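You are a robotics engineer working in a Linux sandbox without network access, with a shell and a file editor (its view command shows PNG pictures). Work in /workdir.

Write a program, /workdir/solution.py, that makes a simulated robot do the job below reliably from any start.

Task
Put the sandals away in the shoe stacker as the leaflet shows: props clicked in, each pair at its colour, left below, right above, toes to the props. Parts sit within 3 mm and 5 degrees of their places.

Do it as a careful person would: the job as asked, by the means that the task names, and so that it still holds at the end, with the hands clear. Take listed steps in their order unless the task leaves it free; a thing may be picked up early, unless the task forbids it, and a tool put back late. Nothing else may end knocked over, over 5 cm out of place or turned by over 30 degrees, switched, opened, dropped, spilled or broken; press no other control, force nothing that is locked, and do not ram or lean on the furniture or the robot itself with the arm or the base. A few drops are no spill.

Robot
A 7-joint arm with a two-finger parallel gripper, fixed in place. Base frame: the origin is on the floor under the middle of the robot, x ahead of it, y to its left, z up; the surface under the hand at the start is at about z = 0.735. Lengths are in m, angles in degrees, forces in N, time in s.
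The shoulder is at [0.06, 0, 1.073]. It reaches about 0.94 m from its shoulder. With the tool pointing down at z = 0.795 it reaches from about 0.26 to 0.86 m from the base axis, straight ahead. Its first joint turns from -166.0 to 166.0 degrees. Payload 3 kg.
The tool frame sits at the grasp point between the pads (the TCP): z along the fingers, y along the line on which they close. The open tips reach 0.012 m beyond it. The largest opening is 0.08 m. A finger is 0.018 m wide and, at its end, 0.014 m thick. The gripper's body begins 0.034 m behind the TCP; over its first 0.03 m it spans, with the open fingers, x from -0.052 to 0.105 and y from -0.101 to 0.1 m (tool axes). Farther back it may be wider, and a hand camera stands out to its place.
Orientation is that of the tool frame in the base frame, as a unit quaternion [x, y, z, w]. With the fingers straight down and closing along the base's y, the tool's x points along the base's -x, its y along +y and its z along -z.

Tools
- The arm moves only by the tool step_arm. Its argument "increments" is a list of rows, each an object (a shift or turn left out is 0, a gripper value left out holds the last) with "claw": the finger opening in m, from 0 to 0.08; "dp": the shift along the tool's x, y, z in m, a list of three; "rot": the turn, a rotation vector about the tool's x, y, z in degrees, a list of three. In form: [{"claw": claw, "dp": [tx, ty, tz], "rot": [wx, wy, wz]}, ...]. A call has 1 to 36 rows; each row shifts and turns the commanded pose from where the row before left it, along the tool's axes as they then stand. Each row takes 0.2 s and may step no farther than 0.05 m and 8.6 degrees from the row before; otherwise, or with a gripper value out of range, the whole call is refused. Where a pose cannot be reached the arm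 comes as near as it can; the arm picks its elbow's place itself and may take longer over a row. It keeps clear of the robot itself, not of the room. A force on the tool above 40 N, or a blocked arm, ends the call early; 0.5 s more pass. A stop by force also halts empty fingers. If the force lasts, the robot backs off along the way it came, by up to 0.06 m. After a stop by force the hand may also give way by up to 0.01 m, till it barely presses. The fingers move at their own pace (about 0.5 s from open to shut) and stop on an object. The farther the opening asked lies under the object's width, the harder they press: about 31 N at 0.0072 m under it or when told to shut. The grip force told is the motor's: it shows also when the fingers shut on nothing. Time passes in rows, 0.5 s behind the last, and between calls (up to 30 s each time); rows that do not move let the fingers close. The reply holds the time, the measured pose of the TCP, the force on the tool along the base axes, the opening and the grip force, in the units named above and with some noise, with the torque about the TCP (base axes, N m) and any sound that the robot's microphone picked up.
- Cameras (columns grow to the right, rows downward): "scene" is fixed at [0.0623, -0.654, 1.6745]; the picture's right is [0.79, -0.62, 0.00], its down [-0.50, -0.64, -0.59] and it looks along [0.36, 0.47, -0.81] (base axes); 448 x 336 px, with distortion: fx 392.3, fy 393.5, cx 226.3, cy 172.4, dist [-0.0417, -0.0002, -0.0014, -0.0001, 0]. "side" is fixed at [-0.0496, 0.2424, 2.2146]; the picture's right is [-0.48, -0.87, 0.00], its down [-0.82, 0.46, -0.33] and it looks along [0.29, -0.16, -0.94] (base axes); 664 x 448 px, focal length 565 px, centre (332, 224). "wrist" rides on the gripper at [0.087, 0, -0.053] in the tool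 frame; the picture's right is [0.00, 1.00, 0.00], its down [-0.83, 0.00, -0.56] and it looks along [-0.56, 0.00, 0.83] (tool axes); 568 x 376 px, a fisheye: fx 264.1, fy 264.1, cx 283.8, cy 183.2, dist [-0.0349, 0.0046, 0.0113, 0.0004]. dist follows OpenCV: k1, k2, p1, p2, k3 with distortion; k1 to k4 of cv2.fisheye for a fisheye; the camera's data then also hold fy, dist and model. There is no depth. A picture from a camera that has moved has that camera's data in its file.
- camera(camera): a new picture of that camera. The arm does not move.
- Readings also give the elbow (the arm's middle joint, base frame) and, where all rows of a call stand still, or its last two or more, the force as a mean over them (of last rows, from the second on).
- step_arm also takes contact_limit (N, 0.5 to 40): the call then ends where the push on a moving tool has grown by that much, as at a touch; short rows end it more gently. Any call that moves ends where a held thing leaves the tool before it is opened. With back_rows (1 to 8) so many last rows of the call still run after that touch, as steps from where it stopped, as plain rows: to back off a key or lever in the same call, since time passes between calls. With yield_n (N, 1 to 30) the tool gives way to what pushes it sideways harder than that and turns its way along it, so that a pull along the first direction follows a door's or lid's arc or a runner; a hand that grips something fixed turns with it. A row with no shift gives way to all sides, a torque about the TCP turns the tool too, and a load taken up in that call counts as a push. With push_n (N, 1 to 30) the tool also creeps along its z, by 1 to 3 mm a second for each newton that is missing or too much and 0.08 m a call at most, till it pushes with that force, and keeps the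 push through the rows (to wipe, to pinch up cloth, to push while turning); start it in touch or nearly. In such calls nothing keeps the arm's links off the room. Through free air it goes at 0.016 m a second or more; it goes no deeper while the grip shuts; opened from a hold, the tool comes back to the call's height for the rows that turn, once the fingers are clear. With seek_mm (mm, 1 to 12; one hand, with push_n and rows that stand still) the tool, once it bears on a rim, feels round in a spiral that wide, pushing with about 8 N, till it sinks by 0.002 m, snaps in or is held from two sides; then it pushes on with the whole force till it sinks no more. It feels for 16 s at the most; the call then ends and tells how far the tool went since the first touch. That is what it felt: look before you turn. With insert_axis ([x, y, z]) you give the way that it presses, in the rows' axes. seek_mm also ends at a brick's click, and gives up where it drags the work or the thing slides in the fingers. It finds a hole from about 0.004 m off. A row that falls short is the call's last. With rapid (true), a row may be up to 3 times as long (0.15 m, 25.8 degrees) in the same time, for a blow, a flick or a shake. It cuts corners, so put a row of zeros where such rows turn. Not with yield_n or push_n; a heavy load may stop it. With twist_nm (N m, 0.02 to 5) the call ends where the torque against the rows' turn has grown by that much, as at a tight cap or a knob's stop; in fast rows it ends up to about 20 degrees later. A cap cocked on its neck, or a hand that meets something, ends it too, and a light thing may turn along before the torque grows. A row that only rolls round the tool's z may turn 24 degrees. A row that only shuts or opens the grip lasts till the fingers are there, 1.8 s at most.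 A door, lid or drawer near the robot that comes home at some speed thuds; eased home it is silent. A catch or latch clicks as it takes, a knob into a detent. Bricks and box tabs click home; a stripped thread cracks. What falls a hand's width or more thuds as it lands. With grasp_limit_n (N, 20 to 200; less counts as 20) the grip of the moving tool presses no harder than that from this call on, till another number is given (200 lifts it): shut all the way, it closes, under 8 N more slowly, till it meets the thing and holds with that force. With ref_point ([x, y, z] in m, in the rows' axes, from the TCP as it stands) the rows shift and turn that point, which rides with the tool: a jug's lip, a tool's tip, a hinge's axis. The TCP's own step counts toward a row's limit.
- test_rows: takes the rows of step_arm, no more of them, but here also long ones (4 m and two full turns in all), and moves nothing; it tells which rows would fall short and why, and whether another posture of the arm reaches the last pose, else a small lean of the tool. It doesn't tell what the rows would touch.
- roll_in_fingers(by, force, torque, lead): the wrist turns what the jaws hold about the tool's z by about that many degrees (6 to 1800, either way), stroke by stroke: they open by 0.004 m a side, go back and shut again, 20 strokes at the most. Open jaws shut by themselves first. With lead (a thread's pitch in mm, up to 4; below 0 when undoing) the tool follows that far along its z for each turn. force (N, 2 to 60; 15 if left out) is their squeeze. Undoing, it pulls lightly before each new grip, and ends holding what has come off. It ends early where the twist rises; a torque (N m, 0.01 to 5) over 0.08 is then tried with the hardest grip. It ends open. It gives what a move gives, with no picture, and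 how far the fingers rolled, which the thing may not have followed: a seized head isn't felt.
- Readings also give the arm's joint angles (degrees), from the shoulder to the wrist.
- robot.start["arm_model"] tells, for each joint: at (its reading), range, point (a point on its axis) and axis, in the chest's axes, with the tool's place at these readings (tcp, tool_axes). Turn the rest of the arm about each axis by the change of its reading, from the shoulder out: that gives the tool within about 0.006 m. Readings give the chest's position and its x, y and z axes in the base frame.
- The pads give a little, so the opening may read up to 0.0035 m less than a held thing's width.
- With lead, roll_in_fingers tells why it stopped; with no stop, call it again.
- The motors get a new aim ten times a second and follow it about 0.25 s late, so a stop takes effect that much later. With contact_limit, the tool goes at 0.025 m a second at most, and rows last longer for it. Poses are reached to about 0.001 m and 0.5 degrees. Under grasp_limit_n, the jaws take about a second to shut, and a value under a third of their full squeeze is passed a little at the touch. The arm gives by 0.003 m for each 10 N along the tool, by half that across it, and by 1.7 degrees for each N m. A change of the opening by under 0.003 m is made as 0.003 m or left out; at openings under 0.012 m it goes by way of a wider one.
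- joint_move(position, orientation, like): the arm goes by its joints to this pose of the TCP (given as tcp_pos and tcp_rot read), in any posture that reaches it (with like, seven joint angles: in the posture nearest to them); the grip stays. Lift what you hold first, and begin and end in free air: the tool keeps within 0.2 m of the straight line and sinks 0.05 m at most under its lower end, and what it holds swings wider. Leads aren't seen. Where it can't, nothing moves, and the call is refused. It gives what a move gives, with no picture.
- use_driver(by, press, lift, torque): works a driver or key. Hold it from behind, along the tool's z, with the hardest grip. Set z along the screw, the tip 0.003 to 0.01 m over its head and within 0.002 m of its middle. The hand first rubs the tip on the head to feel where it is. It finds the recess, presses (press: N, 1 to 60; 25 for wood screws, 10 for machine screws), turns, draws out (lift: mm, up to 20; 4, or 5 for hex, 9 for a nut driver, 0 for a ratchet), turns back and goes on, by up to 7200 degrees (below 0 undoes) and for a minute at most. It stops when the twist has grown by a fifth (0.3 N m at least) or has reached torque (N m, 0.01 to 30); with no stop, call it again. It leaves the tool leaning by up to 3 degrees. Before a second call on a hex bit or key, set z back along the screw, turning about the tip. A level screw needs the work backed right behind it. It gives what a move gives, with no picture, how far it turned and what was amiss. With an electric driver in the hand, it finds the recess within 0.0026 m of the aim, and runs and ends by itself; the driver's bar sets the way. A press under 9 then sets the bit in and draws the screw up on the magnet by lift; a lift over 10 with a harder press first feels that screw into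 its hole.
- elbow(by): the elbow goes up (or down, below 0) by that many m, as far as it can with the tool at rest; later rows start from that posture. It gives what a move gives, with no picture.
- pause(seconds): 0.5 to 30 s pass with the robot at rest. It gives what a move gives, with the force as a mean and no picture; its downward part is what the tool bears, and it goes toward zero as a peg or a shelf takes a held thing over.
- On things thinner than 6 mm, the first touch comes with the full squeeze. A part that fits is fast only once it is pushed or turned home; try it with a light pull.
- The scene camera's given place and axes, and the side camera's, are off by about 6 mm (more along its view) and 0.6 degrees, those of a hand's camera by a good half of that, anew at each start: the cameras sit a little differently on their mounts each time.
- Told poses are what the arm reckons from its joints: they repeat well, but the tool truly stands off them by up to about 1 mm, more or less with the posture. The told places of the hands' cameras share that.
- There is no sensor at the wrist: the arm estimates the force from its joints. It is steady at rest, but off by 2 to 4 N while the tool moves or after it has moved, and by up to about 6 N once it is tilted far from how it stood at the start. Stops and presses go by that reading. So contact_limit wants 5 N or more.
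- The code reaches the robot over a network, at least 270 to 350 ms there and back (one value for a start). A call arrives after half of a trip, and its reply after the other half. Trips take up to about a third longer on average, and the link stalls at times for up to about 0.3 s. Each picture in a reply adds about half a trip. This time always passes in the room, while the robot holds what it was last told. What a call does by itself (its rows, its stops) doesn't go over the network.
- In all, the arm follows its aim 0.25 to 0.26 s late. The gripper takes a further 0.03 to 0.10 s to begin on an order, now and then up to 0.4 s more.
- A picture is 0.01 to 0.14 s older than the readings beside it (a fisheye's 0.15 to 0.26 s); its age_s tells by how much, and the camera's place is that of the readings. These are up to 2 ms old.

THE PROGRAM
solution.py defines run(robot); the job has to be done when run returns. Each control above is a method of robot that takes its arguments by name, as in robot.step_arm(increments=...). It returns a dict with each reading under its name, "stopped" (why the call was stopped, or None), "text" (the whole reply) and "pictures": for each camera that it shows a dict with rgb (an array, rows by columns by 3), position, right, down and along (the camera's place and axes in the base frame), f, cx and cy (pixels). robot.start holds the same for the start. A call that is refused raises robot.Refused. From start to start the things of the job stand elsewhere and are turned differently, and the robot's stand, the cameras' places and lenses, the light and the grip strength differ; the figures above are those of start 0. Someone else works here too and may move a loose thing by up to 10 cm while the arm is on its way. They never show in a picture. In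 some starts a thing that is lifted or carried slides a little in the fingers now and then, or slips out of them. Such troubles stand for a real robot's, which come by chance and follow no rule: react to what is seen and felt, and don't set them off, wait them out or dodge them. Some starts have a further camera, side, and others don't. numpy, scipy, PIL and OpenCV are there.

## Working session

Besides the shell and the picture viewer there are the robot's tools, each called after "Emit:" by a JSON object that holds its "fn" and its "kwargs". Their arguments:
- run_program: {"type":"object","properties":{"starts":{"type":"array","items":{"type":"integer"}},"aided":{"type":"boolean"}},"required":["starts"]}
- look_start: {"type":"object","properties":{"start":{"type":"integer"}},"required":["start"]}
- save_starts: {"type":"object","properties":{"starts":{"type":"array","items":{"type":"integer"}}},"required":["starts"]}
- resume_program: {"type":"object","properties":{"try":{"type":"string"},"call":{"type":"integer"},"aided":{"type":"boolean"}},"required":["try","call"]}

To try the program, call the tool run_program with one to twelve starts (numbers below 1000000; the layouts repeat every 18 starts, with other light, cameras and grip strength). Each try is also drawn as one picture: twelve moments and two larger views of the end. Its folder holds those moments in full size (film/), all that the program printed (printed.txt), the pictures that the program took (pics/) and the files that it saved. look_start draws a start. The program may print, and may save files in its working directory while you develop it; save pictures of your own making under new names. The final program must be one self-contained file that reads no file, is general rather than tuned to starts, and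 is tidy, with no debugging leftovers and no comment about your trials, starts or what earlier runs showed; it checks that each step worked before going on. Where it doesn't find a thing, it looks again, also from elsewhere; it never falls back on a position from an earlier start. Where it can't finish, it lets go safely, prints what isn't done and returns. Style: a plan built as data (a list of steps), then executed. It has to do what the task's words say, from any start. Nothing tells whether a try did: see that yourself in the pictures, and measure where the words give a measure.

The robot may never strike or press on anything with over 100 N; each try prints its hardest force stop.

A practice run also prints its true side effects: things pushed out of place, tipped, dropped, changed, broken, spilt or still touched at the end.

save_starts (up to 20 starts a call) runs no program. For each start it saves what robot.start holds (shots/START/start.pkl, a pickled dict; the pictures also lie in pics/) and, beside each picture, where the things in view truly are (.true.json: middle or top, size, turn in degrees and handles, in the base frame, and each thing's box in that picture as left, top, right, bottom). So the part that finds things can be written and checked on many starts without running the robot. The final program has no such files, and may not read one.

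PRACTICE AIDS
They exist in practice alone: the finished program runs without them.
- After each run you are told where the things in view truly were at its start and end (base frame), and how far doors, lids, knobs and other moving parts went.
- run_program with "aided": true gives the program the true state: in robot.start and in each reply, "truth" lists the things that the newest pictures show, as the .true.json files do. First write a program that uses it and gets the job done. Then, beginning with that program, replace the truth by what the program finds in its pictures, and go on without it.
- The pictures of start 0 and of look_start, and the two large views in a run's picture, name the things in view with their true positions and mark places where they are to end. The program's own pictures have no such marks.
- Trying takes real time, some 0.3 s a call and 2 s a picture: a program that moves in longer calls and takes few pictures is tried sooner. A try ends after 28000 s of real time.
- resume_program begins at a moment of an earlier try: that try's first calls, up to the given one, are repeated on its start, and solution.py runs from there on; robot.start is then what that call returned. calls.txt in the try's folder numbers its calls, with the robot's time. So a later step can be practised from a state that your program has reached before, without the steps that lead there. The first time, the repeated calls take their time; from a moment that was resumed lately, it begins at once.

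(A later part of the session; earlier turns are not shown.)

Emit:
{"fn": "run_program", "kwargs": {"starts": [92,97,100,96], "aided": true}}

```text
start 92: the program ran to its end; ended at 1150 s after 576 calls; force stops 0; side effects: none; picture: runs/018_start92/film.png
truly, at the start (base frame, m): red beach sandal middle [0.594, -0.42, 0.763], turned -84.0 degrees; stacker deck middle [0.497, 0.208, 0.753], turned -90.0 degrees; red beach sandal middle [0.447, 0.425, 0.763], turned 117.0 degrees; yellow beach sandal middle [0.29, 0.342, 0.763], turned -78.0 degrees; stacker deck middle [0.317, 0.032, 0.753], turned -180.0 degrees; yellow beach sandal middle [0.323, -0.385, 0.763], turned 65.0 degrees; blue beach sandal middle [0.562, 0.35, 0.763], turned -88.0 degrees; stacker deck middle [0.497, -0.224, 0.753], turned -90.0 degrees; blue beach sandal middle [0.447, -0.366, 0.763], turned 91.0 degrees; deck prop middle [0.317, 0.204, 0.78], turned 0.0 degrees; deck prop middle [0.317, -0.143, 0.78], turned 0.0 degrees; deck prop middle [0.317, -0.218, 0.78], turned 0.0 degrees; stacker base middle [0.497, -0.008, 0.763], turned -90.0 degrees; grey work board middle [0.447, -0.008, 0.739], turned -90.0 degrees; stacker leaflet middle [0.74, 0.02, 0.868], turned -92.0 degrees
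truly, at the end (base frame, m): red beach sandal middle [0.496, 0.092, 0.777], turned 0.0 degrees; stacker deck middle [0.498, 0.091, 0.811], turned -90.0 degrees; red beach sandal middle [0.475, 0.091, 0.825], turned 0.0 degrees; yellow beach sandal middle [0.497, -0.009, 0.777], turned 0.0 degrees; stacker deck middle [0.498, -0.009, 0.811], turned -90.0 degrees; yellow beach sandal middle [0.475, -0.007, 0.825], turned 1.0 degrees; blue beach sandal middle [0.496, -0.107, 0.777], turned 0.0 degrees; stacker deck middle [0.497, -0.108, 0.811], turned -90.0 degrees; blue beach sandal middle [0.475, -0.108, 0.825], turned 0.0 degrees; deck prop middle [0.597, 0.092, 0.795], turned -90.0 degrees; deck prop middle [0.597, -0.008, 0.795], turned 90.0 degrees; deck prop middle [0.597, -0.108, 0.795], turned 90.0 degrees; stacker base middle [0.497, -0.008, 0.763], turned -90.0 degrees; grey work board middle [0.447, -0.008, 0.739], turned -90.0 degrees
Looking again: flipped on purpose
Looking again: the fingers met something at the deck
Looking again: flipped on purpose
Looking again: flipped on purpose
Looking again: the right blue sandal is not where it was
calls 575 pics 130 time 1148.9

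start 97: the program ran to its end; ended at 1375 s after 675 calls; force stops 0; side effects: none; picture: runs/018_start97/film.png
truly, at the start (base frame, m): red beach sandal middle [0.612, -0.266, 0.763], turned 94.0 degrees; stacker deck middle [0.547, 0.308, 0.753], turned -90.0 degrees; red beach sandal middle [0.503, 0.527, 0.763], turned 101.0 degrees; yellow beach sandal middle [0.39, 0.533, 0.763], turned 81.0 degrees; stacker deck middle [0.371, 0.158, 0.753], turned -7.0 degrees; yellow beach sandal middle [0.382, -0.266, 0.763], turned 88.0 degrees; blue beach sandal middle [0.612, 0.45, 0.763], turned -88.0 degrees; stacker deck middle [0.547, -0.124, 0.753], turned -90.0 degrees; blue beach sandal middle [0.497, -0.266, 0.763], turned 91.0 degrees; deck prop middle [0.367, 0.304, 0.78], turned 0.0 degrees; deck prop middle [0.367, -0.043, 0.78], turned 0.0 degrees; deck prop middle [0.367, -0.118, 0.78], turned 0.0 degrees
truly, at the end (base frame, m): red beach sandal middle [0.546, 0.191, 0.777], turned -1.0 degrees; stacker deck middle [0.547, 0.192, 0.811], turned -90.0 degrees; red beach sandal middle [0.524, 0.192, 0.825], turned 0.0 degrees; yellow beach sandal middle [0.547, 0.091, 0.777], turned -1.0 degrees; stacker deck middle [0.547, 0.092, 0.811], turned -90.0 degrees; yellow beach sandal middle [0.524, 0.091, 0.825], turned 0.0 degrees; blue beach sandal middle [0.546, -0.009, 0.777], turned -1.0 degrees; stacker deck middle [0.547, -0.008, 0.811], turned -90.0 degrees; blue beach sandal middle [0.525, -0.008, 0.825], turned 0.0 degrees; deck prop middle [0.647, 0.192, 0.795], turned -90.0 degrees; deck prop middle [0.647, 0.092, 0.795], turned -90.0 degrees; deck prop middle [0.647, -0.008, 0.795], turned 90.0 degrees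; stacker base middle [0.547, 0.092, 0.763], turned -90.0 degrees; grey work board middle [0.497, 0.092, 0.739], turned -90.0 degrees
Looking again: flipped on purpose
Looking again: flipped on purpose
Looking again: flipped on purpose
Looking again: flipped on purpose
Looking again: it slipped out of the fingers
calls 675 pics 149 time 1374.0

start 100: the program ran to its end; ended at 2262 s after 1016 calls; force stops 0; side effects: none; picture: runs/018_start100/film.png
truly, at the start (base frame, m): red beach sandal middle [0.666, 0.248, 0.763], turned 130.0 degrees; stacker deck middle [0.204, 0.64, 0.753], turned -45.0 degrees; red beach sandal middle [0.069, 0.705, 0.763], turned -42.0 degrees; yellow beach sandal middle [-0.013, 0.623, 0.763], turned -47.0 degrees; stacker deck middle [0.202, 0.388, 0.753], turned -135.0 degrees; yellow beach sandal middle [0.559, 0.098, 0.763], turned -41.0 degrees; blue beach sandal middle [0.222, 0.845, 0.759], turned -23.0 degrees; stacker deck middle [0.51, 0.334, 0.753], turned -45.0 degrees; blue beach sandal middle [0.575, 0.199, 0.763], turned 136.0 degrees; deck prop middle [0.08, 0.51, 0.78], turned 45.0 degrees; deck prop middle [0.325, 0.264, 0.78], turned 45.0 degrees; deck prop middle [0.378, 0.211, 0.78], turned 45.0 degrees; stacker base middle [0.357, 0.487, 0.763], turned -45.0 degrees; grey work board middle [0.322, 0.452, 0.739], turned -45.0 degrees; stacker leaflet middle [0.598, 0.612, 0.868], turned -41.0 degrees
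truly, at the end (base frame, m): red beach sandal middle [0.285, 0.558, 0.777], turned 45.0 degrees; stacker deck middle [0.286, 0.559, 0.811], turned -45.0 degrees; red beach sandal middle [0.269, 0.542, 0.825], turned 46.0 degrees; yellow beach sandal middle [0.355, 0.488, 0.777], turned 45.0 degrees; stacker deck middle [0.357, 0.488, 0.811], turned -45.0 degrees; yellow beach sandal middle [0.339, 0.472, 0.825], turned 44.0 degrees; blue beach sandal middle [0.426, 0.416, 0.777], turned 47.0 degrees; stacker deck middle [0.428, 0.418, 0.811], turned -45.0 degrees; blue beach sandal middle [0.412, 0.402, 0.825], turned 46.0 degrees; deck prop middle [0.357, 0.63, 0.795], turned -45.0 degrees; deck prop middle [0.427, 0.559, 0.795], turned -45.0 degrees; deck prop middle [0.498, 0.489, 0.795], turned -45.0 degrees; stacker base middle [0.357, 0.488, 0.763], turned -45.0 degrees; grey work board middle [0.322, 0.452, 0.739], turned -45.0 degrees; stacker leaflet middle [0.598, 0.612, 0.868], turned -41.0 degrees
Looking again: flipped on purpose
Looking again: the left yellow sandal is not where it was
Looking again: the left yellow sandal is not where it was
Looking again: the left yellow sandal is not where it was
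Looking again: the left yellow sandal is not where it was
Looking again: the left yellow sandal is not where it was
Looking again: the left yellow sandal is not where it was
Looking again: the left yellow sandal is not where it was
Looking again: it slipped out of the fingers
Looking again: flipped on purpose
Looking again: flipped on purpose
Looking again: it slipped out of the fingers
Looking again: the right blue sandal is not where it was
calls 1016 pics 256 time 2261.6

start 96: the program ran to its end; ended at 849 s after 350 calls; force stops 0; side effects: none; picture: runs/018_start96/film.png
truly, at the start (base frame, m): red beach sandal middle [0.612, -0.342, 0.763], turned 57.0 degrees; stacker deck middle [0.547, 0.308, 0.753], turned -90.0 degrees; red beach sandal middle [0.515, 0.503, 0.763], turned -88.0 degrees; yellow beach sandal middle [0.369, 0.432, 0.763], turned 85.0 degrees; stacker deck middle [0.367, 0.132, 0.753], turned -180.0 degrees; yellow beach sandal middle [0.364, -0.303, 0.763], turned -144.0 degrees; blue beach sandal middle [0.612, 0.45, 0.763], turned -88.0 degrees; stacker deck middle [0.547, -0.124, 0.753], turned -90.0 degrees; blue beach sandal middle [0.497, -0.266, 0.763], turned 91.0 degrees; deck prop middle [0.367, 0.304, 0.78], turned 0.0 degrees; deck prop middle [0.367, -0.043, 0.78], turned 0.0 degrees; deck prop middle [0.367, -0.118, 0.78], turned 0.0 degrees; grey work board middle [0.497, 0.092, 0.739], turned -90.0 degrees; stacker base middle [0.547, 0.092, 0.763], turned -90.0 degrees
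truly, at the end (base frame, m): red beach sandal middle [0.546, 0.193, 0.777], turned 1.0 degrees; stacker deck middle [0.547, 0.308, 0.753], turned -90.0 degrees; red beach sandal middle [0.515, 0.503, 0.763], turned -88.0 degrees; yellow beach sandal middle [0.546, 0.092, 0.777], turned 0.0 degrees; stacker deck middle [0.367, 0.132, 0.753], turned -180.0 degrees; yellow beach sandal middle [0.364, -0.303, 0.763], turned -144.0 degrees; blue beach sandal middle [0.397, 0.4, 0.757], turned -83.0 degrees; stacker deck middle [0.547, -0.124, 0.753], turned -90.0 degrees; blue beach sandal middle [0.497, -0.266, 0.763], turned 91.0 degrees; deck prop middle [0.647, 0.192, 0.795], turned -90.0 degrees; deck prop middle [0.647, 0.092, 0.795], turned -90.0 degrees; deck prop middle [0.647, -0.008, 0.795], turned 90.0 degrees
Looking again: flipped on purpose
Looking again: flipped on purpose
Looking again: no left blue sandal is to be seen
Looking again: no left blue sandal is to be seen
Not done: the left blue sandal in the blue bay
Not done: the deck in the yellow bay
Not done: the deck in the red bay
Not done: the deck in the blue bay
Not done: the right yellow sandal in the yellow bay
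Not done: the right red sandal in the red bay
Not done: the right blue sandal in the blue bay
calls 350 pics 90 time 849.1
```

```bash
cd /workdir; for r in 92 97 100 96; do echo == $r; grep -v "       \|   base\|settled\|force on the tool changed\|lined up\|lowered" runs/018_start$r/log.txt | awk '/FLIP/{n=1} /INSPECT/{n=0} n' | grep -v "   sight.*[0-9]\] $\|STEP\|SURVEY" | cut -c1-175; done | head -170
```

```text
== 92
[100 p22 178.5] NO FLIP left yellow sandal True
[100 p22 178.5]  approach left yellow sandal [-206.5  351.3  -15.   -78.2    0.7    0.1] grip [-21.    2.2  13.5 180.    0.    0. ] lean 1 68 strain 1.1
[103 p23 182.2]    sight left yellow sandal share 0.88 n 125 merit 0.82 moved [ 0.2 -0.  -0.1  0.1  0.7  0.1] err [-1.5 -0.5 -0.3] yaw -0.0 tilt 0.2/0
[103 p23 182.2]    sight deck share 0.00 n 0 merit 0.10 moved [ 0.  0. -0.  0.  0. -0.] err [-0.1  0.6  0.6] yaw 0.0 tilt 0.1/0
[108 p23 190.8]  picked [-0.2  0.2  0.7 -0.1 -0.2 -0. ] w 34.3 f 13.1 [ 60.  23.  -1. 148.   3.   8. -46.]
[111 p24 197.4]    load True [-1.4  1.8  0.   0.1  0.1 -0. ] fits 1 first 0.85 n 98 best 0.85 err [-0.4  2.   0.6] yaw -0.1 tilt 0.6/0
[113 p25 199.3]    load True [-1.2  1.5  0.2  0.3 -0.1 -0. ] fits 1 first 0.81 n 98 best 0.81 err [-0.2  2.   1. ] yaw -0.2 tilt 0.5/0
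[121 p26 209.0]    sight left yellow sandal share 0.96 n 125 merit 0.87 moved [ 0.9 -0.6 -0.   0.4  0.4  0.1] err [0.3 1.3 0.8] yaw 0.2 tilt 0.4/0
[144 p31 253.7] FLIP left blue sandal [-29.5 299.7 -14.6   0.    0.   -0. ]
[149 p31 262.4]  picked [ 0.8 -0.  -0.   0.3 -0.4 -0.2] w 34.3 f 10.8 [ 84.  63. -51.  96.  48.  52. 104.]
[150 p31 262.4]    test: (row 16: joint 2, 5 at its end (1 is at the shoulder); short by 0.005 m and 5.0 degrees; a
[150 p31 262.4] REGROUP [ 84.5  63.2 -50.7  96.1  48.2  52.1 104.4]
[151 p31 270.0] REFUSED joint_move it found no way there; nothing moved
[154 p31 281.0]    >> step_arm ['out of reach, approached as far as the arm can: row 7 (row 7: joint 1 at its end (1 is at the shoulder); short'] F [0.2, 0.1, -1.0]
[155 p31 282.2] TROUBLE <run_path>.Trouble: flipped on purpose [463.8 193.1 977.7  79.9 -74.3  -0.2] w 68.0
[156 p31 283.3] REGROUP [163.7 -81.1 -90.9  99.6 -71.5 161.7  10.4]
[191 p42 342.7]    sight right blue sandal share 0.92 n 518 merit 0.88 moved [ 0.1 -0.1 -0.3 -0.5 -0.1 -0. ] 
[191 p42 342.7]    sight deck share 0.82 n 2022 merit 0.86 moved [-0.1  0.1  0.  -0.1 -0.  -0. ] 
[191 p42 342.7]    sight deck share 0.76 n 2706 merit 0.79 moved [-0.4  0.4  0.1  0.   0.   0. ] 
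[191 p42 342.7]    sight right yellow sandal share 0.87 n 265 merit 0.85 moved [-0.4  0.1 -0.4  0.   0.3  0. ] 
[191 p42 342.7]    sight right red sandal share 0.91 n 722 merit 0.86 moved [ 0.3  0.2  0.5  0.2  0.  -0. ] 
[191 p42 342.7] search 12 8.9s
[191 p42 342.7]  approach left blue sandal [-59.3 124.9  12.1  77.2 -15.2  -4.4] grip [36.  0. 19. -0.  0.  0.] lean 16 76 strain 8.1
[194 p43 361.6]    sight left blue sandal share 0.85 n 118 merit 0.82 moved [-0.4 -0.3  1.7  0.3  1.  -0.5] err [0.9 0.1 2. ] yaw 0.7 tilt 16.7/16
[194 p43 361.6]    sight deck share 0.87 n 229 merit 0.81 moved [ 0.3 -0.   0.3 -0.2  0.1  0. ] err [-0.1  1.   1. ] yaw 0.0 tilt 0.1/0
[199 p43 370.3]  picked [-0.5 -0.3  0.1  0.2 -0.2  0.1] w 46.2 f 8.5 [  5.  20.  17. 144. -45.  31. -13.]
[202 p44 377.2]    load True [ 0.8 -0.2  0.7  0.2  1.   0.1] fits 1 first 0.86 n 77 best 0.86 err [0.5 1.2 1.2] yaw -0.7 tilt 1.4/1
[204 p45 379.2]    load True [ 0.7 -0.5  0.3  0.1  1.2  0.1] fits 1 first 0.80 n 77 best 0.80 err [-0.2  0.4  0.4] yaw -0.2 tilt 0.4/0
[209 p46 386.0]    sight left blue sandal share 0.85 n 119 merit 0.84 moved [-0.4  0.6  0.8  0.2  0.5 -0.1] err [ 0.1 -0.   1.7] yaw -0.0 tilt 0.5/0
[343 p76 653.2] FLIP right red sandal [ -9.8 324.9 -14.6   0.    0.   -0. ]
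[348 p76 661.7]  picked [-0.7 -0.1 -1.1  0.3  0.1  0. ] w 34.3 f 11.0 [ 30.  35.  11. 124.   9.  20. -87.]
[352 p76 673.2] TROUBLE <run_path>.Trouble: flipped on purpose [476.9 320.4 873.3 179.9 -69.8  -0.2] w 68.0
[354 p76 674.6]    test: (row 7: joint 5 at its end (1 is at the shoulder); short by 0.003 m and 11.0 degrees; anot
[354 p76 674.6] REGROUP [  63.9   33.7   -5.1  140.  -121.3  104.4   -4.1]
[389 p87 740.5]    sight deck share 0.85 n 2031 merit 0.88 moved [-0.1  0.1 -1.1  0.1  0.   0. ] 
[389 p87 740.5] search 12 12.8s
[389 p87 740.5] TILTED red beach sandal 165 [-46.9 322.4  -1.1] -4.0 [0.717, 0.798]
[389 p87 740.5] stopover right red sandal (array([ 52.,   0.,  14.,  -0., -36.,   0.]), array([-49.8, 275.1, -14.6,  60.1,  -0. ,  -0. ])) 10.0s
[389 p87 740.5]  approach right red sandal [-51.6 323.1  15.8 177.1  14.5  -3.3] grip [ 52.   0.  14.  -0. -36.   0.] lean 22 76 strain 0.2
[392 p88 778.5]    sight right red sandal share 0.92 n 94 merit 0.79 moved [-5.  -0.9 -1.5 -1.8 -0.2 -0.2] err [ 5.  -1.8 -2. ] yaw -179.2 tilt 165.6/165
[397 p88 787.2]  picked [-0.4  0.5 -1.   0.4 -0.1 -0. ] w 45.9 f 9.9 [   6.   39.   27.  115.   -5.   47. -143.]
[397 p88 787.2]  setting down right red sandal arc
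[409 p89 813.7]    sight right red sandal share 0.96 n 126 merit 0.92 moved [ 2.6  2.3  0.3  0.  -0.1 -0.9] err [1.1 0.2 0.6] yaw 0.2 tilt 0.1/0
[409 p89 813.7]  set down
[409 p89 813.7]  approach right red sandal [-50.5 278.5 -14.3  59.2   0.1   0. ] grip [-21.   -2.2  13.5  -0.    0.    0. ] lean 0 68 strain 1.2
[412 p90 817.6]    sight right red sandal share 0.87 n 104 merit 0.86 moved [-0.2  0.1 -0.  -0.   0.3  0. ] err [1.  0.4 0.5] yaw 0.2 tilt 0.2/0
[417 p90 826.1]  picked [-0.3  0.5  1.1  0.3  0.   0.2] w 34.7 f 11.2 [ 13.  26.  15. 142. -28.  14.  -6.]
[420 p91 831.5]    load True [-0.2 -0.4  0.9  0.1  0.5  0.2] fits 1 first 0.98 n 82 best 0.98 err [0.5 0.8 1.4] yaw -0.1 tilt 13.4/13
[422 p92 833.7]    load True [ 0.3 -0.5  1.3  0.1 -0.   0.2] fits 1 first 0.92 n 91 best 0.92 err [0.1 1.  1.1] yaw -0.0 tilt 12.6/13
[429 p93 842.6]    sight right red sandal share 0.87 n 104 merit 0.84 moved [ 0.1 -0.4  0.2 -0.2  0.2 -0.3] err [0.5 1.4 0.9] yaw -0.3 tilt 12.6/13
[432 p94 851.1] FLIP right blue sandal [  -9.9 -275.3  -14.3   -0.     0.    -0. ]
[437 p94 860.3]  picked [ 0.2 -0.5 -0.  -0.2 -0.2 -0.1] w 34.0 f 12.6 [ -28.   39.  -20.  114.   33.   40. -163.]
[441 p94 877.6] TROUBLE <run_path>.Trouble: flipped on purpose [ 476.9 -280.   872.5  180.   -70.3    0.2] w 67.7
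[476 p105 936.8]    sight right yellow sandal share 0.81 n 957 merit 0.80 moved [-0.2  0.  -0.9 -0.6 -0.2  0. ] 
[476 p105 936.8]    sight deck share 0.83 n 2574 merit 0.86 moved [-0.   0.2 -1.   0.1 -0.   0. ] 
[476 p105 936.8] search 12 55.3s
[476 p105 936.8] TILTED blue beach sandal 165 [ -46.6 -273.5   -1.1] -8.0 [0.717, 0.798]
[476 p105 936.8] stopover right blue sandal (array([ 52.,   0.,  14.,  -0., -44.,   0.]), array([ -49. , -274.8,  -14.3,  -60. ,    0. ,   -0. ])) 9.8s
[476 p105 936.8]  approach right blue sandal [ -51.3 -273.3   15.3  173.2   14.7   -3.3] grip [ 52.   0.  14.  -0. -44.   0.] lean 29 76 strain 0.4
[480 p106 976.8]    sight right blue sandal share 0.93 n 91 merit 0.71 moved [-2.4  1.5 -3.2 -0.7 -0.2 -3.5] err [ 3.   1.  -0.3] yaw -175.6 tilt 165.2/165
[485 p106 985.6]  picked [ 0.5 -0.8  0.2  0.1  0.4  0.3] w 45.9 f 10.4 [ -20.   38.  -11.  110.   -5.   60. -203.]
[485 p106 985.6]  setting down right blue sandal arc
[497 p107 1016.1]    sight right blue sandal share 0.10 n 126 merit 0.20 moved [ 6.9  3.4  0.5 -0.   0.1  2.7] err [-8.6 -1.6  1. ] yaw 9.8 tilt 0.1/0
[497 p107 1016.1] TROUBLE <run_path>.Trouble: the right blue sandal is not where it was [ 471.2 -324.1  841.3  -59.7  -14.8   -0.1] w 69.7
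[531 p118 1069.5]    sight right yellow sandal share 0.80 n 1049 merit 0.80 moved [-0.3  0.1 -0.9  0.   0.   0. ] 
[531 p118 1069.5] search 12 7.6s
[531 p118 1069.5]  approach right blue sandal [ -36.9 -285.2  -14.4  -67.4    0.5    1.1] grip [-21.   -2.2  13.5  -0.    0.    0. ] lean 1 68 strain 4.6
[534 p119 1086.4]    sight right blue sandal share 1.00 n 104 merit 0.95 moved [-1.6  0.4  1.7 -0.4  1.4  0.4] err [-1.6 -0.1  2.2] yaw -0.0 tilt 1.1/0
[539 p119 1095.3]  picked [ 0.5  0.6  0.4 -0.1 -0.2  0. ] w 34.3 f 12.9 [ -8.  29. -22. 137.  37.  19.   4.]
[542 p120 1100.9]    load True [ 0.1 -0.4  1.6 -0.1  0.9  0. ] fits 1 first 0.97 n 84 best 0.97 err [-0.7  0.1  1.8] yaw -0.2 tilt 13.7/14
[544 p121 1102.9]    load True [-0.  -0.7  1.2 -0.2  0.7  0. ] fits 1 first 0.96 n 86 best 0.96 err [-0.1  0.9  1.7] yaw -0.7 tilt 12.6/13
[551 p122 1111.6]    sight right blue sandal share 0.92 n 104 merit 0.86 moved [-1.3  0.1  1.4 -0.2  1.   0.1] err [-1.1  0.8  1.8] yaw 0.0 tilt 11.7/13
== 97
[ 90 p22 172.6] FLIP left yellow sandal [-189.1  275.1  -14.5  -90.     0.    -0. ]
[ 95 p22 182.0]  picked [ 0.7  0.6  1.4 -0.5 -0.1 -0.2] w 33.0 f 12.1 [ 39.  37.  14. 124. -15.  12. -16.]
[ 98 p22 191.0] TROUBLE <run_path>.Trouble: flipped on purpose [355.7 377.8 872.5  89.8 -69.8   0.3] w 68.3
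[103 p23 205.3] REGROUP [134.3  29.8 -79.6 137.6  43.8  45.3  92.2]
[135 p33 262.0]    sight deck share 0.86 n 2744 merit 0.88 moved [ 0.1  0.1 -0.2  0.  -0.   0. ] 
[135 p33 262.0]    sight right blue sandal share 0.96 n 505 merit 0.92 moved [ 0.1 -0.  -0.  -0.2 -0.1  0. ] 
[135 p33 262.0]    sight left red sandal share 0.93 n 595 merit 0.88 moved [ 0.  -0.  -0.1 -0.  -0.1 -0. ] 
[135 p33 262.0]    sight left blue sandal share 0.92 n 884 merit 0.88 moved [-0.2  0.1 -0.   0.1  0.   0. ] 
[135 p33 262.0]    sight deck share 0.79 n 2252 merit 0.83 moved [-0.   0.   0.1 -0.2  0.  -0. ] 
[135 p33 262.0]    sight right red sandal share 0.88 n 713 merit 0.86 moved [-0.   0.   0.3  0.4 -0.1 -0. ] 
[135 p33 262.0] search 11 75.1s
[138 p34 300.3] REGROUP [-43.3 -40.   97.  136.4  53.4  52.7  86.2]
[161 p41 345.4]    sight right blue sandal share 0.96 n 824 merit 0.92 moved [-0.1 -0.  -0.3 -0.2 -0.  -0. ] 
[161 p41 345.4]    sight deck share 0.79 n 3632 merit 0.82 moved [-0.   0.  -0.1  0.   0.   0. ] 
[161 p41 345.4]    sight left red sandal share 0.93 n 983 merit 0.87 moved [-0.1 -0.1 -0.2 -0.1 -0.   0. ] 
[161 p41 345.4]    sight left blue sandal share 0.92 n 1560 merit 0.88 moved [ 0.  0.  0. -0.  0.  0.] 
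[161 p41 345.4]    sight deck share 0.87 n 4594 merit 0.89 moved [ 0. -0. -0.  0.  0.  0.] 
[161 p41 345.4]    sight deck share 0.88 n 3537 merit 0.90 moved [ 0.   0.   0.1  0.2  0.  -0. ] 
[161 p41 345.4]    sight right yellow sandal share 0.91 n 636 merit 0.88 moved [-0.2  0.1 -0.2  0.1 -0.1  0. ] 
[161 p41 345.4] search 12 111.2s
[161 p41 345.4] TILTED yellow beach sandal 165 [-188.6  311.2   -1.1] -82.0 [0.717, 0.798]
[161 p41 345.4] stopover left yellow sandal (array([ 52.,   0.,  14.,  -0., -36.,   0.]), array([-169.3,  300.3,  -14.5,   90. ,   -0. ,    0. ])) 5.8s
[161 p41 345.4]  approach left yellow sandal [-187.7  317.8   16.2   96.4   14.7    5.1] grip [ 52.   0.  14.  -0. -36.   0.] lean 22 76 strain 1.0
[164 p42 380.9]    sight left yellow sandal share 0.92 n 94 merit 0.70 moved [-4.1  0.6 -0.7  2.5 -0.1  0.5] err [ 5.5 -0.1 -2.2] yaw 178.6 tilt 165.1/165
[164 p42 380.9]    sight deck share 0.98 n 173 merit 0.88 moved [ 0.7  0.3 -0.3  0.  -0.3 -0.2] err [0.8 0.9 0.5] yaw -0.2 tilt 0.3/0
[169 p42 389.8]  picked [ 0.6  0.3 -0.1 -0.2  0.1 -0.3] w 44.2 f 12.4 [  8.  31.  39. 145.  28.  -1. -83.]
[169 p42 389.8]  setting down left yellow sandal arc
[180 p43 411.9]    sight left yellow sandal share 0.91 n 121 merit 0.90 moved [-0.5 -3.7 -0.4  0.1 -0.2  0.4] err [ 0.5 -0.1 -0. ] yaw 0.4 tilt 0.2/0
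[180 p43 411.9]    sight deck share 0.00 n 0 merit 0.10 moved [ 0.  0.  0.  0. -0.  0.] err [ 0.5 -0.3  0.9] yaw -0.4 tilt 0.1/0
[180 p43 411.9]    sight deck share 0.95 n 134 merit 0.83 moved [-0.1  0.1 -0.3  0.  -0.  -0. ] err [0.  0.7 0.5] yaw -0.0 tilt 0.1/0
[180 p43 411.9]  set down
[180 p43 411.9]  approach left yellow sandal [-165.6  299.8  -14.9   90.4    0.2    0.1] grip [-21.    2.2  13.5  -0.    0.    0. ] lean 0 68 strain 0.2
[183 p44 415.5]    sight left yellow sandal share 0.87 n 106 merit 0.85 moved [ 0.1 -0.2  0.1 -0.2  0.2 -0.1] err [ 0.7 -0.2  0. ] yaw 0.3 tilt 0.1/0
[183 p44 415.5]    sight deck share 0.66 n 35 merit 0.48 moved [ 0.3  0.2 -0.   0.   0.   0.1] err [ 0.8 -0.1  0.9] yaw -0.4 tilt 0.1/0
[183 p44 415.5]    sight deck share 0.93 n 231 merit 0.86 moved [ 0.2  0.2 -0.2  0.2 -0.1 -0. ] err [0.3 0.7 0.6] yaw -0.0 tilt 0.3/0
[184 p44 417.2] REGROUP [-14.1  26.1  56.4 140.1 -43.5  32.5 -12.2]
[190 p44 435.5]  picked [ 0.1 -0.4  0.3  0.1 -0.1  0.4] w 34.3 f 14.0 [ 36.  29.  11. 136. -18.  16. -28.]
[193 p45 442.1]    load True [ 0.6 -1.5  0.1  1.   0.   0.4] fits 1 first 0.91 n 92 best 0.91 err [1.6 1.7 0.7] yaw 1.0 tilt 1.4/0
[195 p46 444.1]    load True [ 0.4 -1.7  0.3  2.   0.1  0.4] fits 1 first 0.95 n 93 best 0.95 err [0.8 1.9 0.1] yaw 1.0 tilt 0.9/1
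[202 p47 452.5]    sight left yellow sandal share 0.84 n 106 merit 0.66 moved [-0.5  1.9 -0.5 -0.3 -0.  -0.5] err [-0.   1.1  0.3] yaw 0.4 tilt 0.3/0
[271 p62 554.6] FLIP left blue sandal [-109.5  300.2  -14.5    0.    -0.    -0. ]
[276 p62 564.0]  picked [ 0.1  0.4 -0.3  0.1 -0.2  0.2] w 33.0 f 11.9 [ 69.  76. -47.  58.  42.  68. 118.]
[281 p62 590.3] TROUBLE <run_path>.Trouble: flipped on purpose [ 427.8  390.1  873.8 -180.   -70.    -0.2] w 68.2
[313 p72 649.1] REGROUP [ 30.8   9.9 -55.2 129.8  12.8  43.3 -33.4]
[318 p73 659.7]    sight left red sandal share 0.90 n 1151 merit 0.88 moved [-0.2 -0.2 -0.  -0.3 -0.   0. ] 
[318 p73 659.7]    sight left yellow sandal share 0.79 n 1226 merit 0.78 moved [ 0.1 -0.1  0.7 -1.2 -0.7  0. ] 
[318 p73 659.7]    sight deck share 0.88 n 1832 merit 0.91 moved [ 0.1 -0.  -0.1 -0.5 -0.1 -0. ] 
[318 p73 659.7]    sight deck share 0.80 n 2127 merit 0.83 moved [ 0.   0.1 -0.2  0.1 -0.1  0. ] 
[318 p73 659.7]    sight right red sandal share 0.91 n 765 merit 0.87 moved [ 0.1  0.1 -0.1  0.1  0.   0. ] 
[318 p73 659.7]    sight deck share 0.85 n 2711 merit 0.88 moved [ 0.  -0.  -0.1 -0.   0.  -0. ] 
[318 p73 659.7]    sight right blue sandal share 0.97 n 515 merit 0.91 moved [0.  0.  0.1 0.1 0.2 0. ] 
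[318 p73 659.7]    sight right yellow sandal share 0.88 n 323 merit 0.85 moved [ 0.  -0.1 -0.1  0.2  0.2 -0. ] 
[318 p73 659.7] search 12 9.0s
[318 p73 659.7] TILTED blue beach sandal 165 [-143.7  302.1   -1.1] 7.0 [0.717, 0.798]
[318 p73 659.7] stopover left blue sandal (array([ 52.,   0.,  14.,  -0., -36.,   0.]), array([-129.4,  300.3,  -14.5,    0. ,   -0. ,   -0. ])) 3.5s
[318 p73 659.7]  approach left blue sandal [-147.8  302.3   15.4 -173.2   14.     0.1] grip [ 52.   0.  14.  -0. -36.   0.] lean 22 76 strain 0.2
[322 p74 688.1]    sight left blue sandal share 0.89 n 94 merit 0.74 moved [-5.6  0.1 -2.  -0.8  0.8  0.7] err [ 4.9 -0.2 -2.1] yaw 178.9 tilt 165.2/165
[322 p74 688.1]    sight deck share 0.90 n 223 merit 0.86 moved [-0.4 -0.2  0.3  0.4  0.2 -0.5] err [-0.2  0.3  1. ] yaw -0.5 tilt 0.5/0
[322 p74 688.1]    sight right red sandal share 0.95 n 106 merit 0.91 moved [ 0.5  0.2  0.3 -0.5 -0.4 -0.2] err [1.1 0.1 0.4] yaw 0.2 tilt 0.2/0
[327 p74 697.4]  picked [ 0.5  0.1  1.  -0.2  0.3  0.1] w 44.0 f 13.3 [  24.   39.   19.  110.   -1.   50. -144.]
[327 p74 697.4]  setting down left blue sandal arc
[334 p74 719.2]    >> step_arm ['stopped in row 6: the held thing left the tool; the commanded pose is now the measured one'] F [-2.8, -0.2, 0.7]
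[340 p75 727.5]    sight left blue sandal share 0.99 n 119 merit 0.92 moved [-2.2 -0.4  0.6  0.  -0.1  4.5] err [0.1 0.7 0.9] yaw -0.5 tilt 0.1/0
[340 p75 727.5]    sight deck share 0.90 n 249 merit 0.82 moved [ 0.4 -0.1 -0.1  0.1 -0.1 -0. ] err [0.6 0.4 0.6] yaw -0.0 tilt 0.2/0
[340 p75 727.5]    sight right red sandal share 0.85 n 96 merit 0.78 moved [ 0.3 -0.2  0.3  0.  -0.1  0.1] err [ 1.  -0.4  0.4] yaw 0.5 tilt 0.4/0
[340 p75 727.5]  set down
[340 p75 727.5]  approach left blue sandal [-131.6  299.9  -13.9    4.5    0.1    0. ] grip [-21.    2.2  13.5  -0.    0.    0. ] lean 0 68 strain 0.0
[343 p76 731.0]    sight left blue sandal share 0.92 n 106 merit 0.88 moved [-0.9  0.1  0.2 -0.   0.7 -0. ] err [-0.6  0.8  1.1] yaw -0.5 tilt 0.6/0
[343 p76 731.0]    sight deck share 0.74 n 222 merit 0.72 moved [ 0.2  0.   0.1  0.1 -0.1 -0.1] err [0.3 0.6 0.8] yaw -0.1 tilt 0.1/0
[343 p76 731.0]    sight right red sandal share 0.90 n 72 merit 0.73 moved [ 0.2 -0.1  0.  -0.1  0.  -0.1] err [ 1.  -0.3  0.2] yaw 0.2 tilt 0.4/0
[348 p76 740.1]  picked [ 0.4  0.3 -0.   0.2 -0.1 -0.4] w 33.3 f 15.5 [ 64.  31. -12. 131.  20.  20.  31.]
[351 p77 746.9]    load True [ 0.5 -1.5  0.5  0.8  0.3 -0.4] fits 1 first 0.99 n 92 best 0.99 err [0.5 1.8 0.9] yaw 1.2 tilt 0.8/0
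[353 p78 748.9]    load True [ 0.2 -2.1  0.8  1.   0.3 -0.4] fits 1 first 0.97 n 94 best 0.97 err [0.4 2.  1.1] yaw 0.8 tilt 0.2/1
[360 p79 757.7]    sight left blue sandal share 0.85 n 106 merit 0.82 moved [-0.8 -0.8  0.2  0.   0.3 -1.1] err [0.  1.1 0.7] yaw -0.1 tilt 0.4/0
[439 p96 901.0] FLIP right red sandal [-89.8 325.1 -14.5   0.   -0.   -0. ]
[444 p96 909.7]  picked [-0.  -0.8 -0.6  0.4  0.2  0. ] w 34.2 f 13.2 [ 10.  52.  34. 108.  -8.  17. -63.]
[448 p96 921.3] TROUBLE <run_path>.Trouble: flipped on purpose [446.7 419.5 872.  179.9 -84.7  -0.2] w 68.2
[450 p96 922.7]    test: (row 25: joint 5, 6 at its end (1 is at the shoulder); short by 0.002 m and 5.0 degrees; a
[450 p96 922.7] REGROUP [  54.5   29.8   11.8  132.1 -117.4   92.1  -19. ]
[455 p97 941.6] REGROUP [-82.3 -29.6 128.2 117.7  32.1  47.6  96.8]
[487 p107 995.5]    sight right blue sandal share 0.96 n 506 merit 0.90 moved [ 0.1 -0.   0.3 -0.1 -0.2 -0. ] 
[487 p107 995.5] search 12 7.1s
[487 p107 995.5] TILTED red beach sandal 165 [-124.5  317.4   -1.1] 0.0 [0.717, 0.798]
[487 p107 995.5] stopover right red sandal (array([ 52.,   0.,  14.,  -0., -36.,   0.]), array([-89.2, 250.5, -14.5,  -0. ,  -0. ,  -0. ])) 5.3s
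[487 p107 995.5]  approach right red sandal [-128.7  317.7   16.2 -179.1   14.4   -2.6] grip [ 52.   0.  14.  -0. -36.   0.] lean 22 76 strain 0.2
[491 p108 1021.5]    sight right red sandal share 0.93 n 94 merit 0.80 moved [-6.  -0.6 -1.1 -1.   0.1 -0. ] err [ 5.3 -1.5 -2.3] yaw -179.3 tilt 165.4/165
[496 p108 1030.5]  picked [ 0.4 -1.1  0.2  0.2  0.1  0. ] w 44.4 f 12.7 [  18.   43.   25.  107.   -3.   50. -139.]
[496 p108 1030.5]  setting down right red sandal arc
[503 p108 1052.0]    >> step_arm ['stopped in row 5: the held thing left the tool; the commanded pose is now the measured one'] F [-0.8, 0.2, -0.5]
[509 p109 1060.4]    sight right red sandal share 0.97 n 114 merit 0.92 moved [-5.8  7.  -0.1  0.  -0.3 -1.2] err [0.5 1.1 0.2] yaw -0.2 tilt 0.2/0
[509 p109 1060.4]  set down
[509 p109 1060.4]  approach right red sandal [-95.  257.5 -14.7  -1.2   0.2   0. ] grip [-21.   -2.2  13.5  -0.    0.    0. ] lean 0 68 strain 0.5
[512 p110 1063.9]    sight right red sandal share 0.87 n 104 merit 0.83 moved [ 0.2 -0.2  0.1 -0.   0.1 -0. ] err [0.7 0.9 0.3] yaw -0.2 tilt 0.1/0
[517 p110 1072.8]  picked [-0.6  0.2 -0.   0.   0.   0.1] w 34.2 f 12.7 [ 57.  30. -11. 133.  18.  18.  32.]
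[520 p111 1077.0]    load True [-0.4 -1.2 -0.4 -0.1  0.1  0.1] fits 1 first 0.95 n 85 best 0.95 err [0.5 1.9 1.5] yaw -0.1 tilt 12.9/12
[522 p112 1079.1]    load True [-0.1 -1.1 -0.1 -0.1 -0.   0.1] fits 1 first 0.92 n 88 best 0.92 err [1.1 1.6 1.4] yaw -0.0 tilt 12.8/12
```

```bash
cd /workdir; ls; wc -l src/*.py; cat build.sh; cat lg.sh
```

```text
aided1.py
boxfit.py
build.sh
cal0.npy
cal0.py
cases
d0.npy
debug.py
dev.py
e2.py
e3.py
e4.py
e5.py
e6.py
e7.py
e8.py
e_tmp.py
ed.py
exp1.py
f1.py
f2.py
f3.py
f4.py
flip.py
geo.py
kin.py
lay.py
leaf.pkl
lg.sh
lib0.py
lib1.py
mkcases.py
mont.py
pics
refine.py
refine2.py
replay.py
runs
shots
solution.py
sp.pkl
src
src_014
src_015
start0
stress.py
t1.py
t10.py
t11.py
t12.py
t13.py
t14.py
t15.py
t16.py
t17.py
t18.py
t19.py
t2.py
t20.py
t21.py
t22.py
t23.py
t24.py
t25.py
t26.py
t27.py
t28.py
t29.py
t3.py
t30.py
t31.py
t32.py
t33.py
t34.py
t35.py
t36.py
t37.py
t38.py
t39.py
t4.py
t40.py
t41.py
t42.py
t43.py
t5.py
t6.py
t7.py
t8.py
t9.py
tp.py
undist.py
v
  121 src/a_geometry.py
  171 src/b_shapes.py
  214 src/c_vision.py
  199 src/d_arm.py
  338 src/e_scene.py
  345 src/f_hand.py
  147 src/g_job.py
 1535 total
#!/bin/sh
cd /workdir
if [ "$1" = final ]; then cat src/*.py > solution.py; else cat src/*.py debug.py $1 > solution.py; fi
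python3 -c "import ast;ast.parse(open('solution.py').read())" && wc -l solution.py
#!/bin/sh
# lg.sh RUN : the outline of a run's log
grep -v "   sight\|       \|   base\|   load\|settled\|force on the tool changed\|^\[.*\] search" /workdir/runs/$1/log.txt | cut -c1-${2:-170}
```

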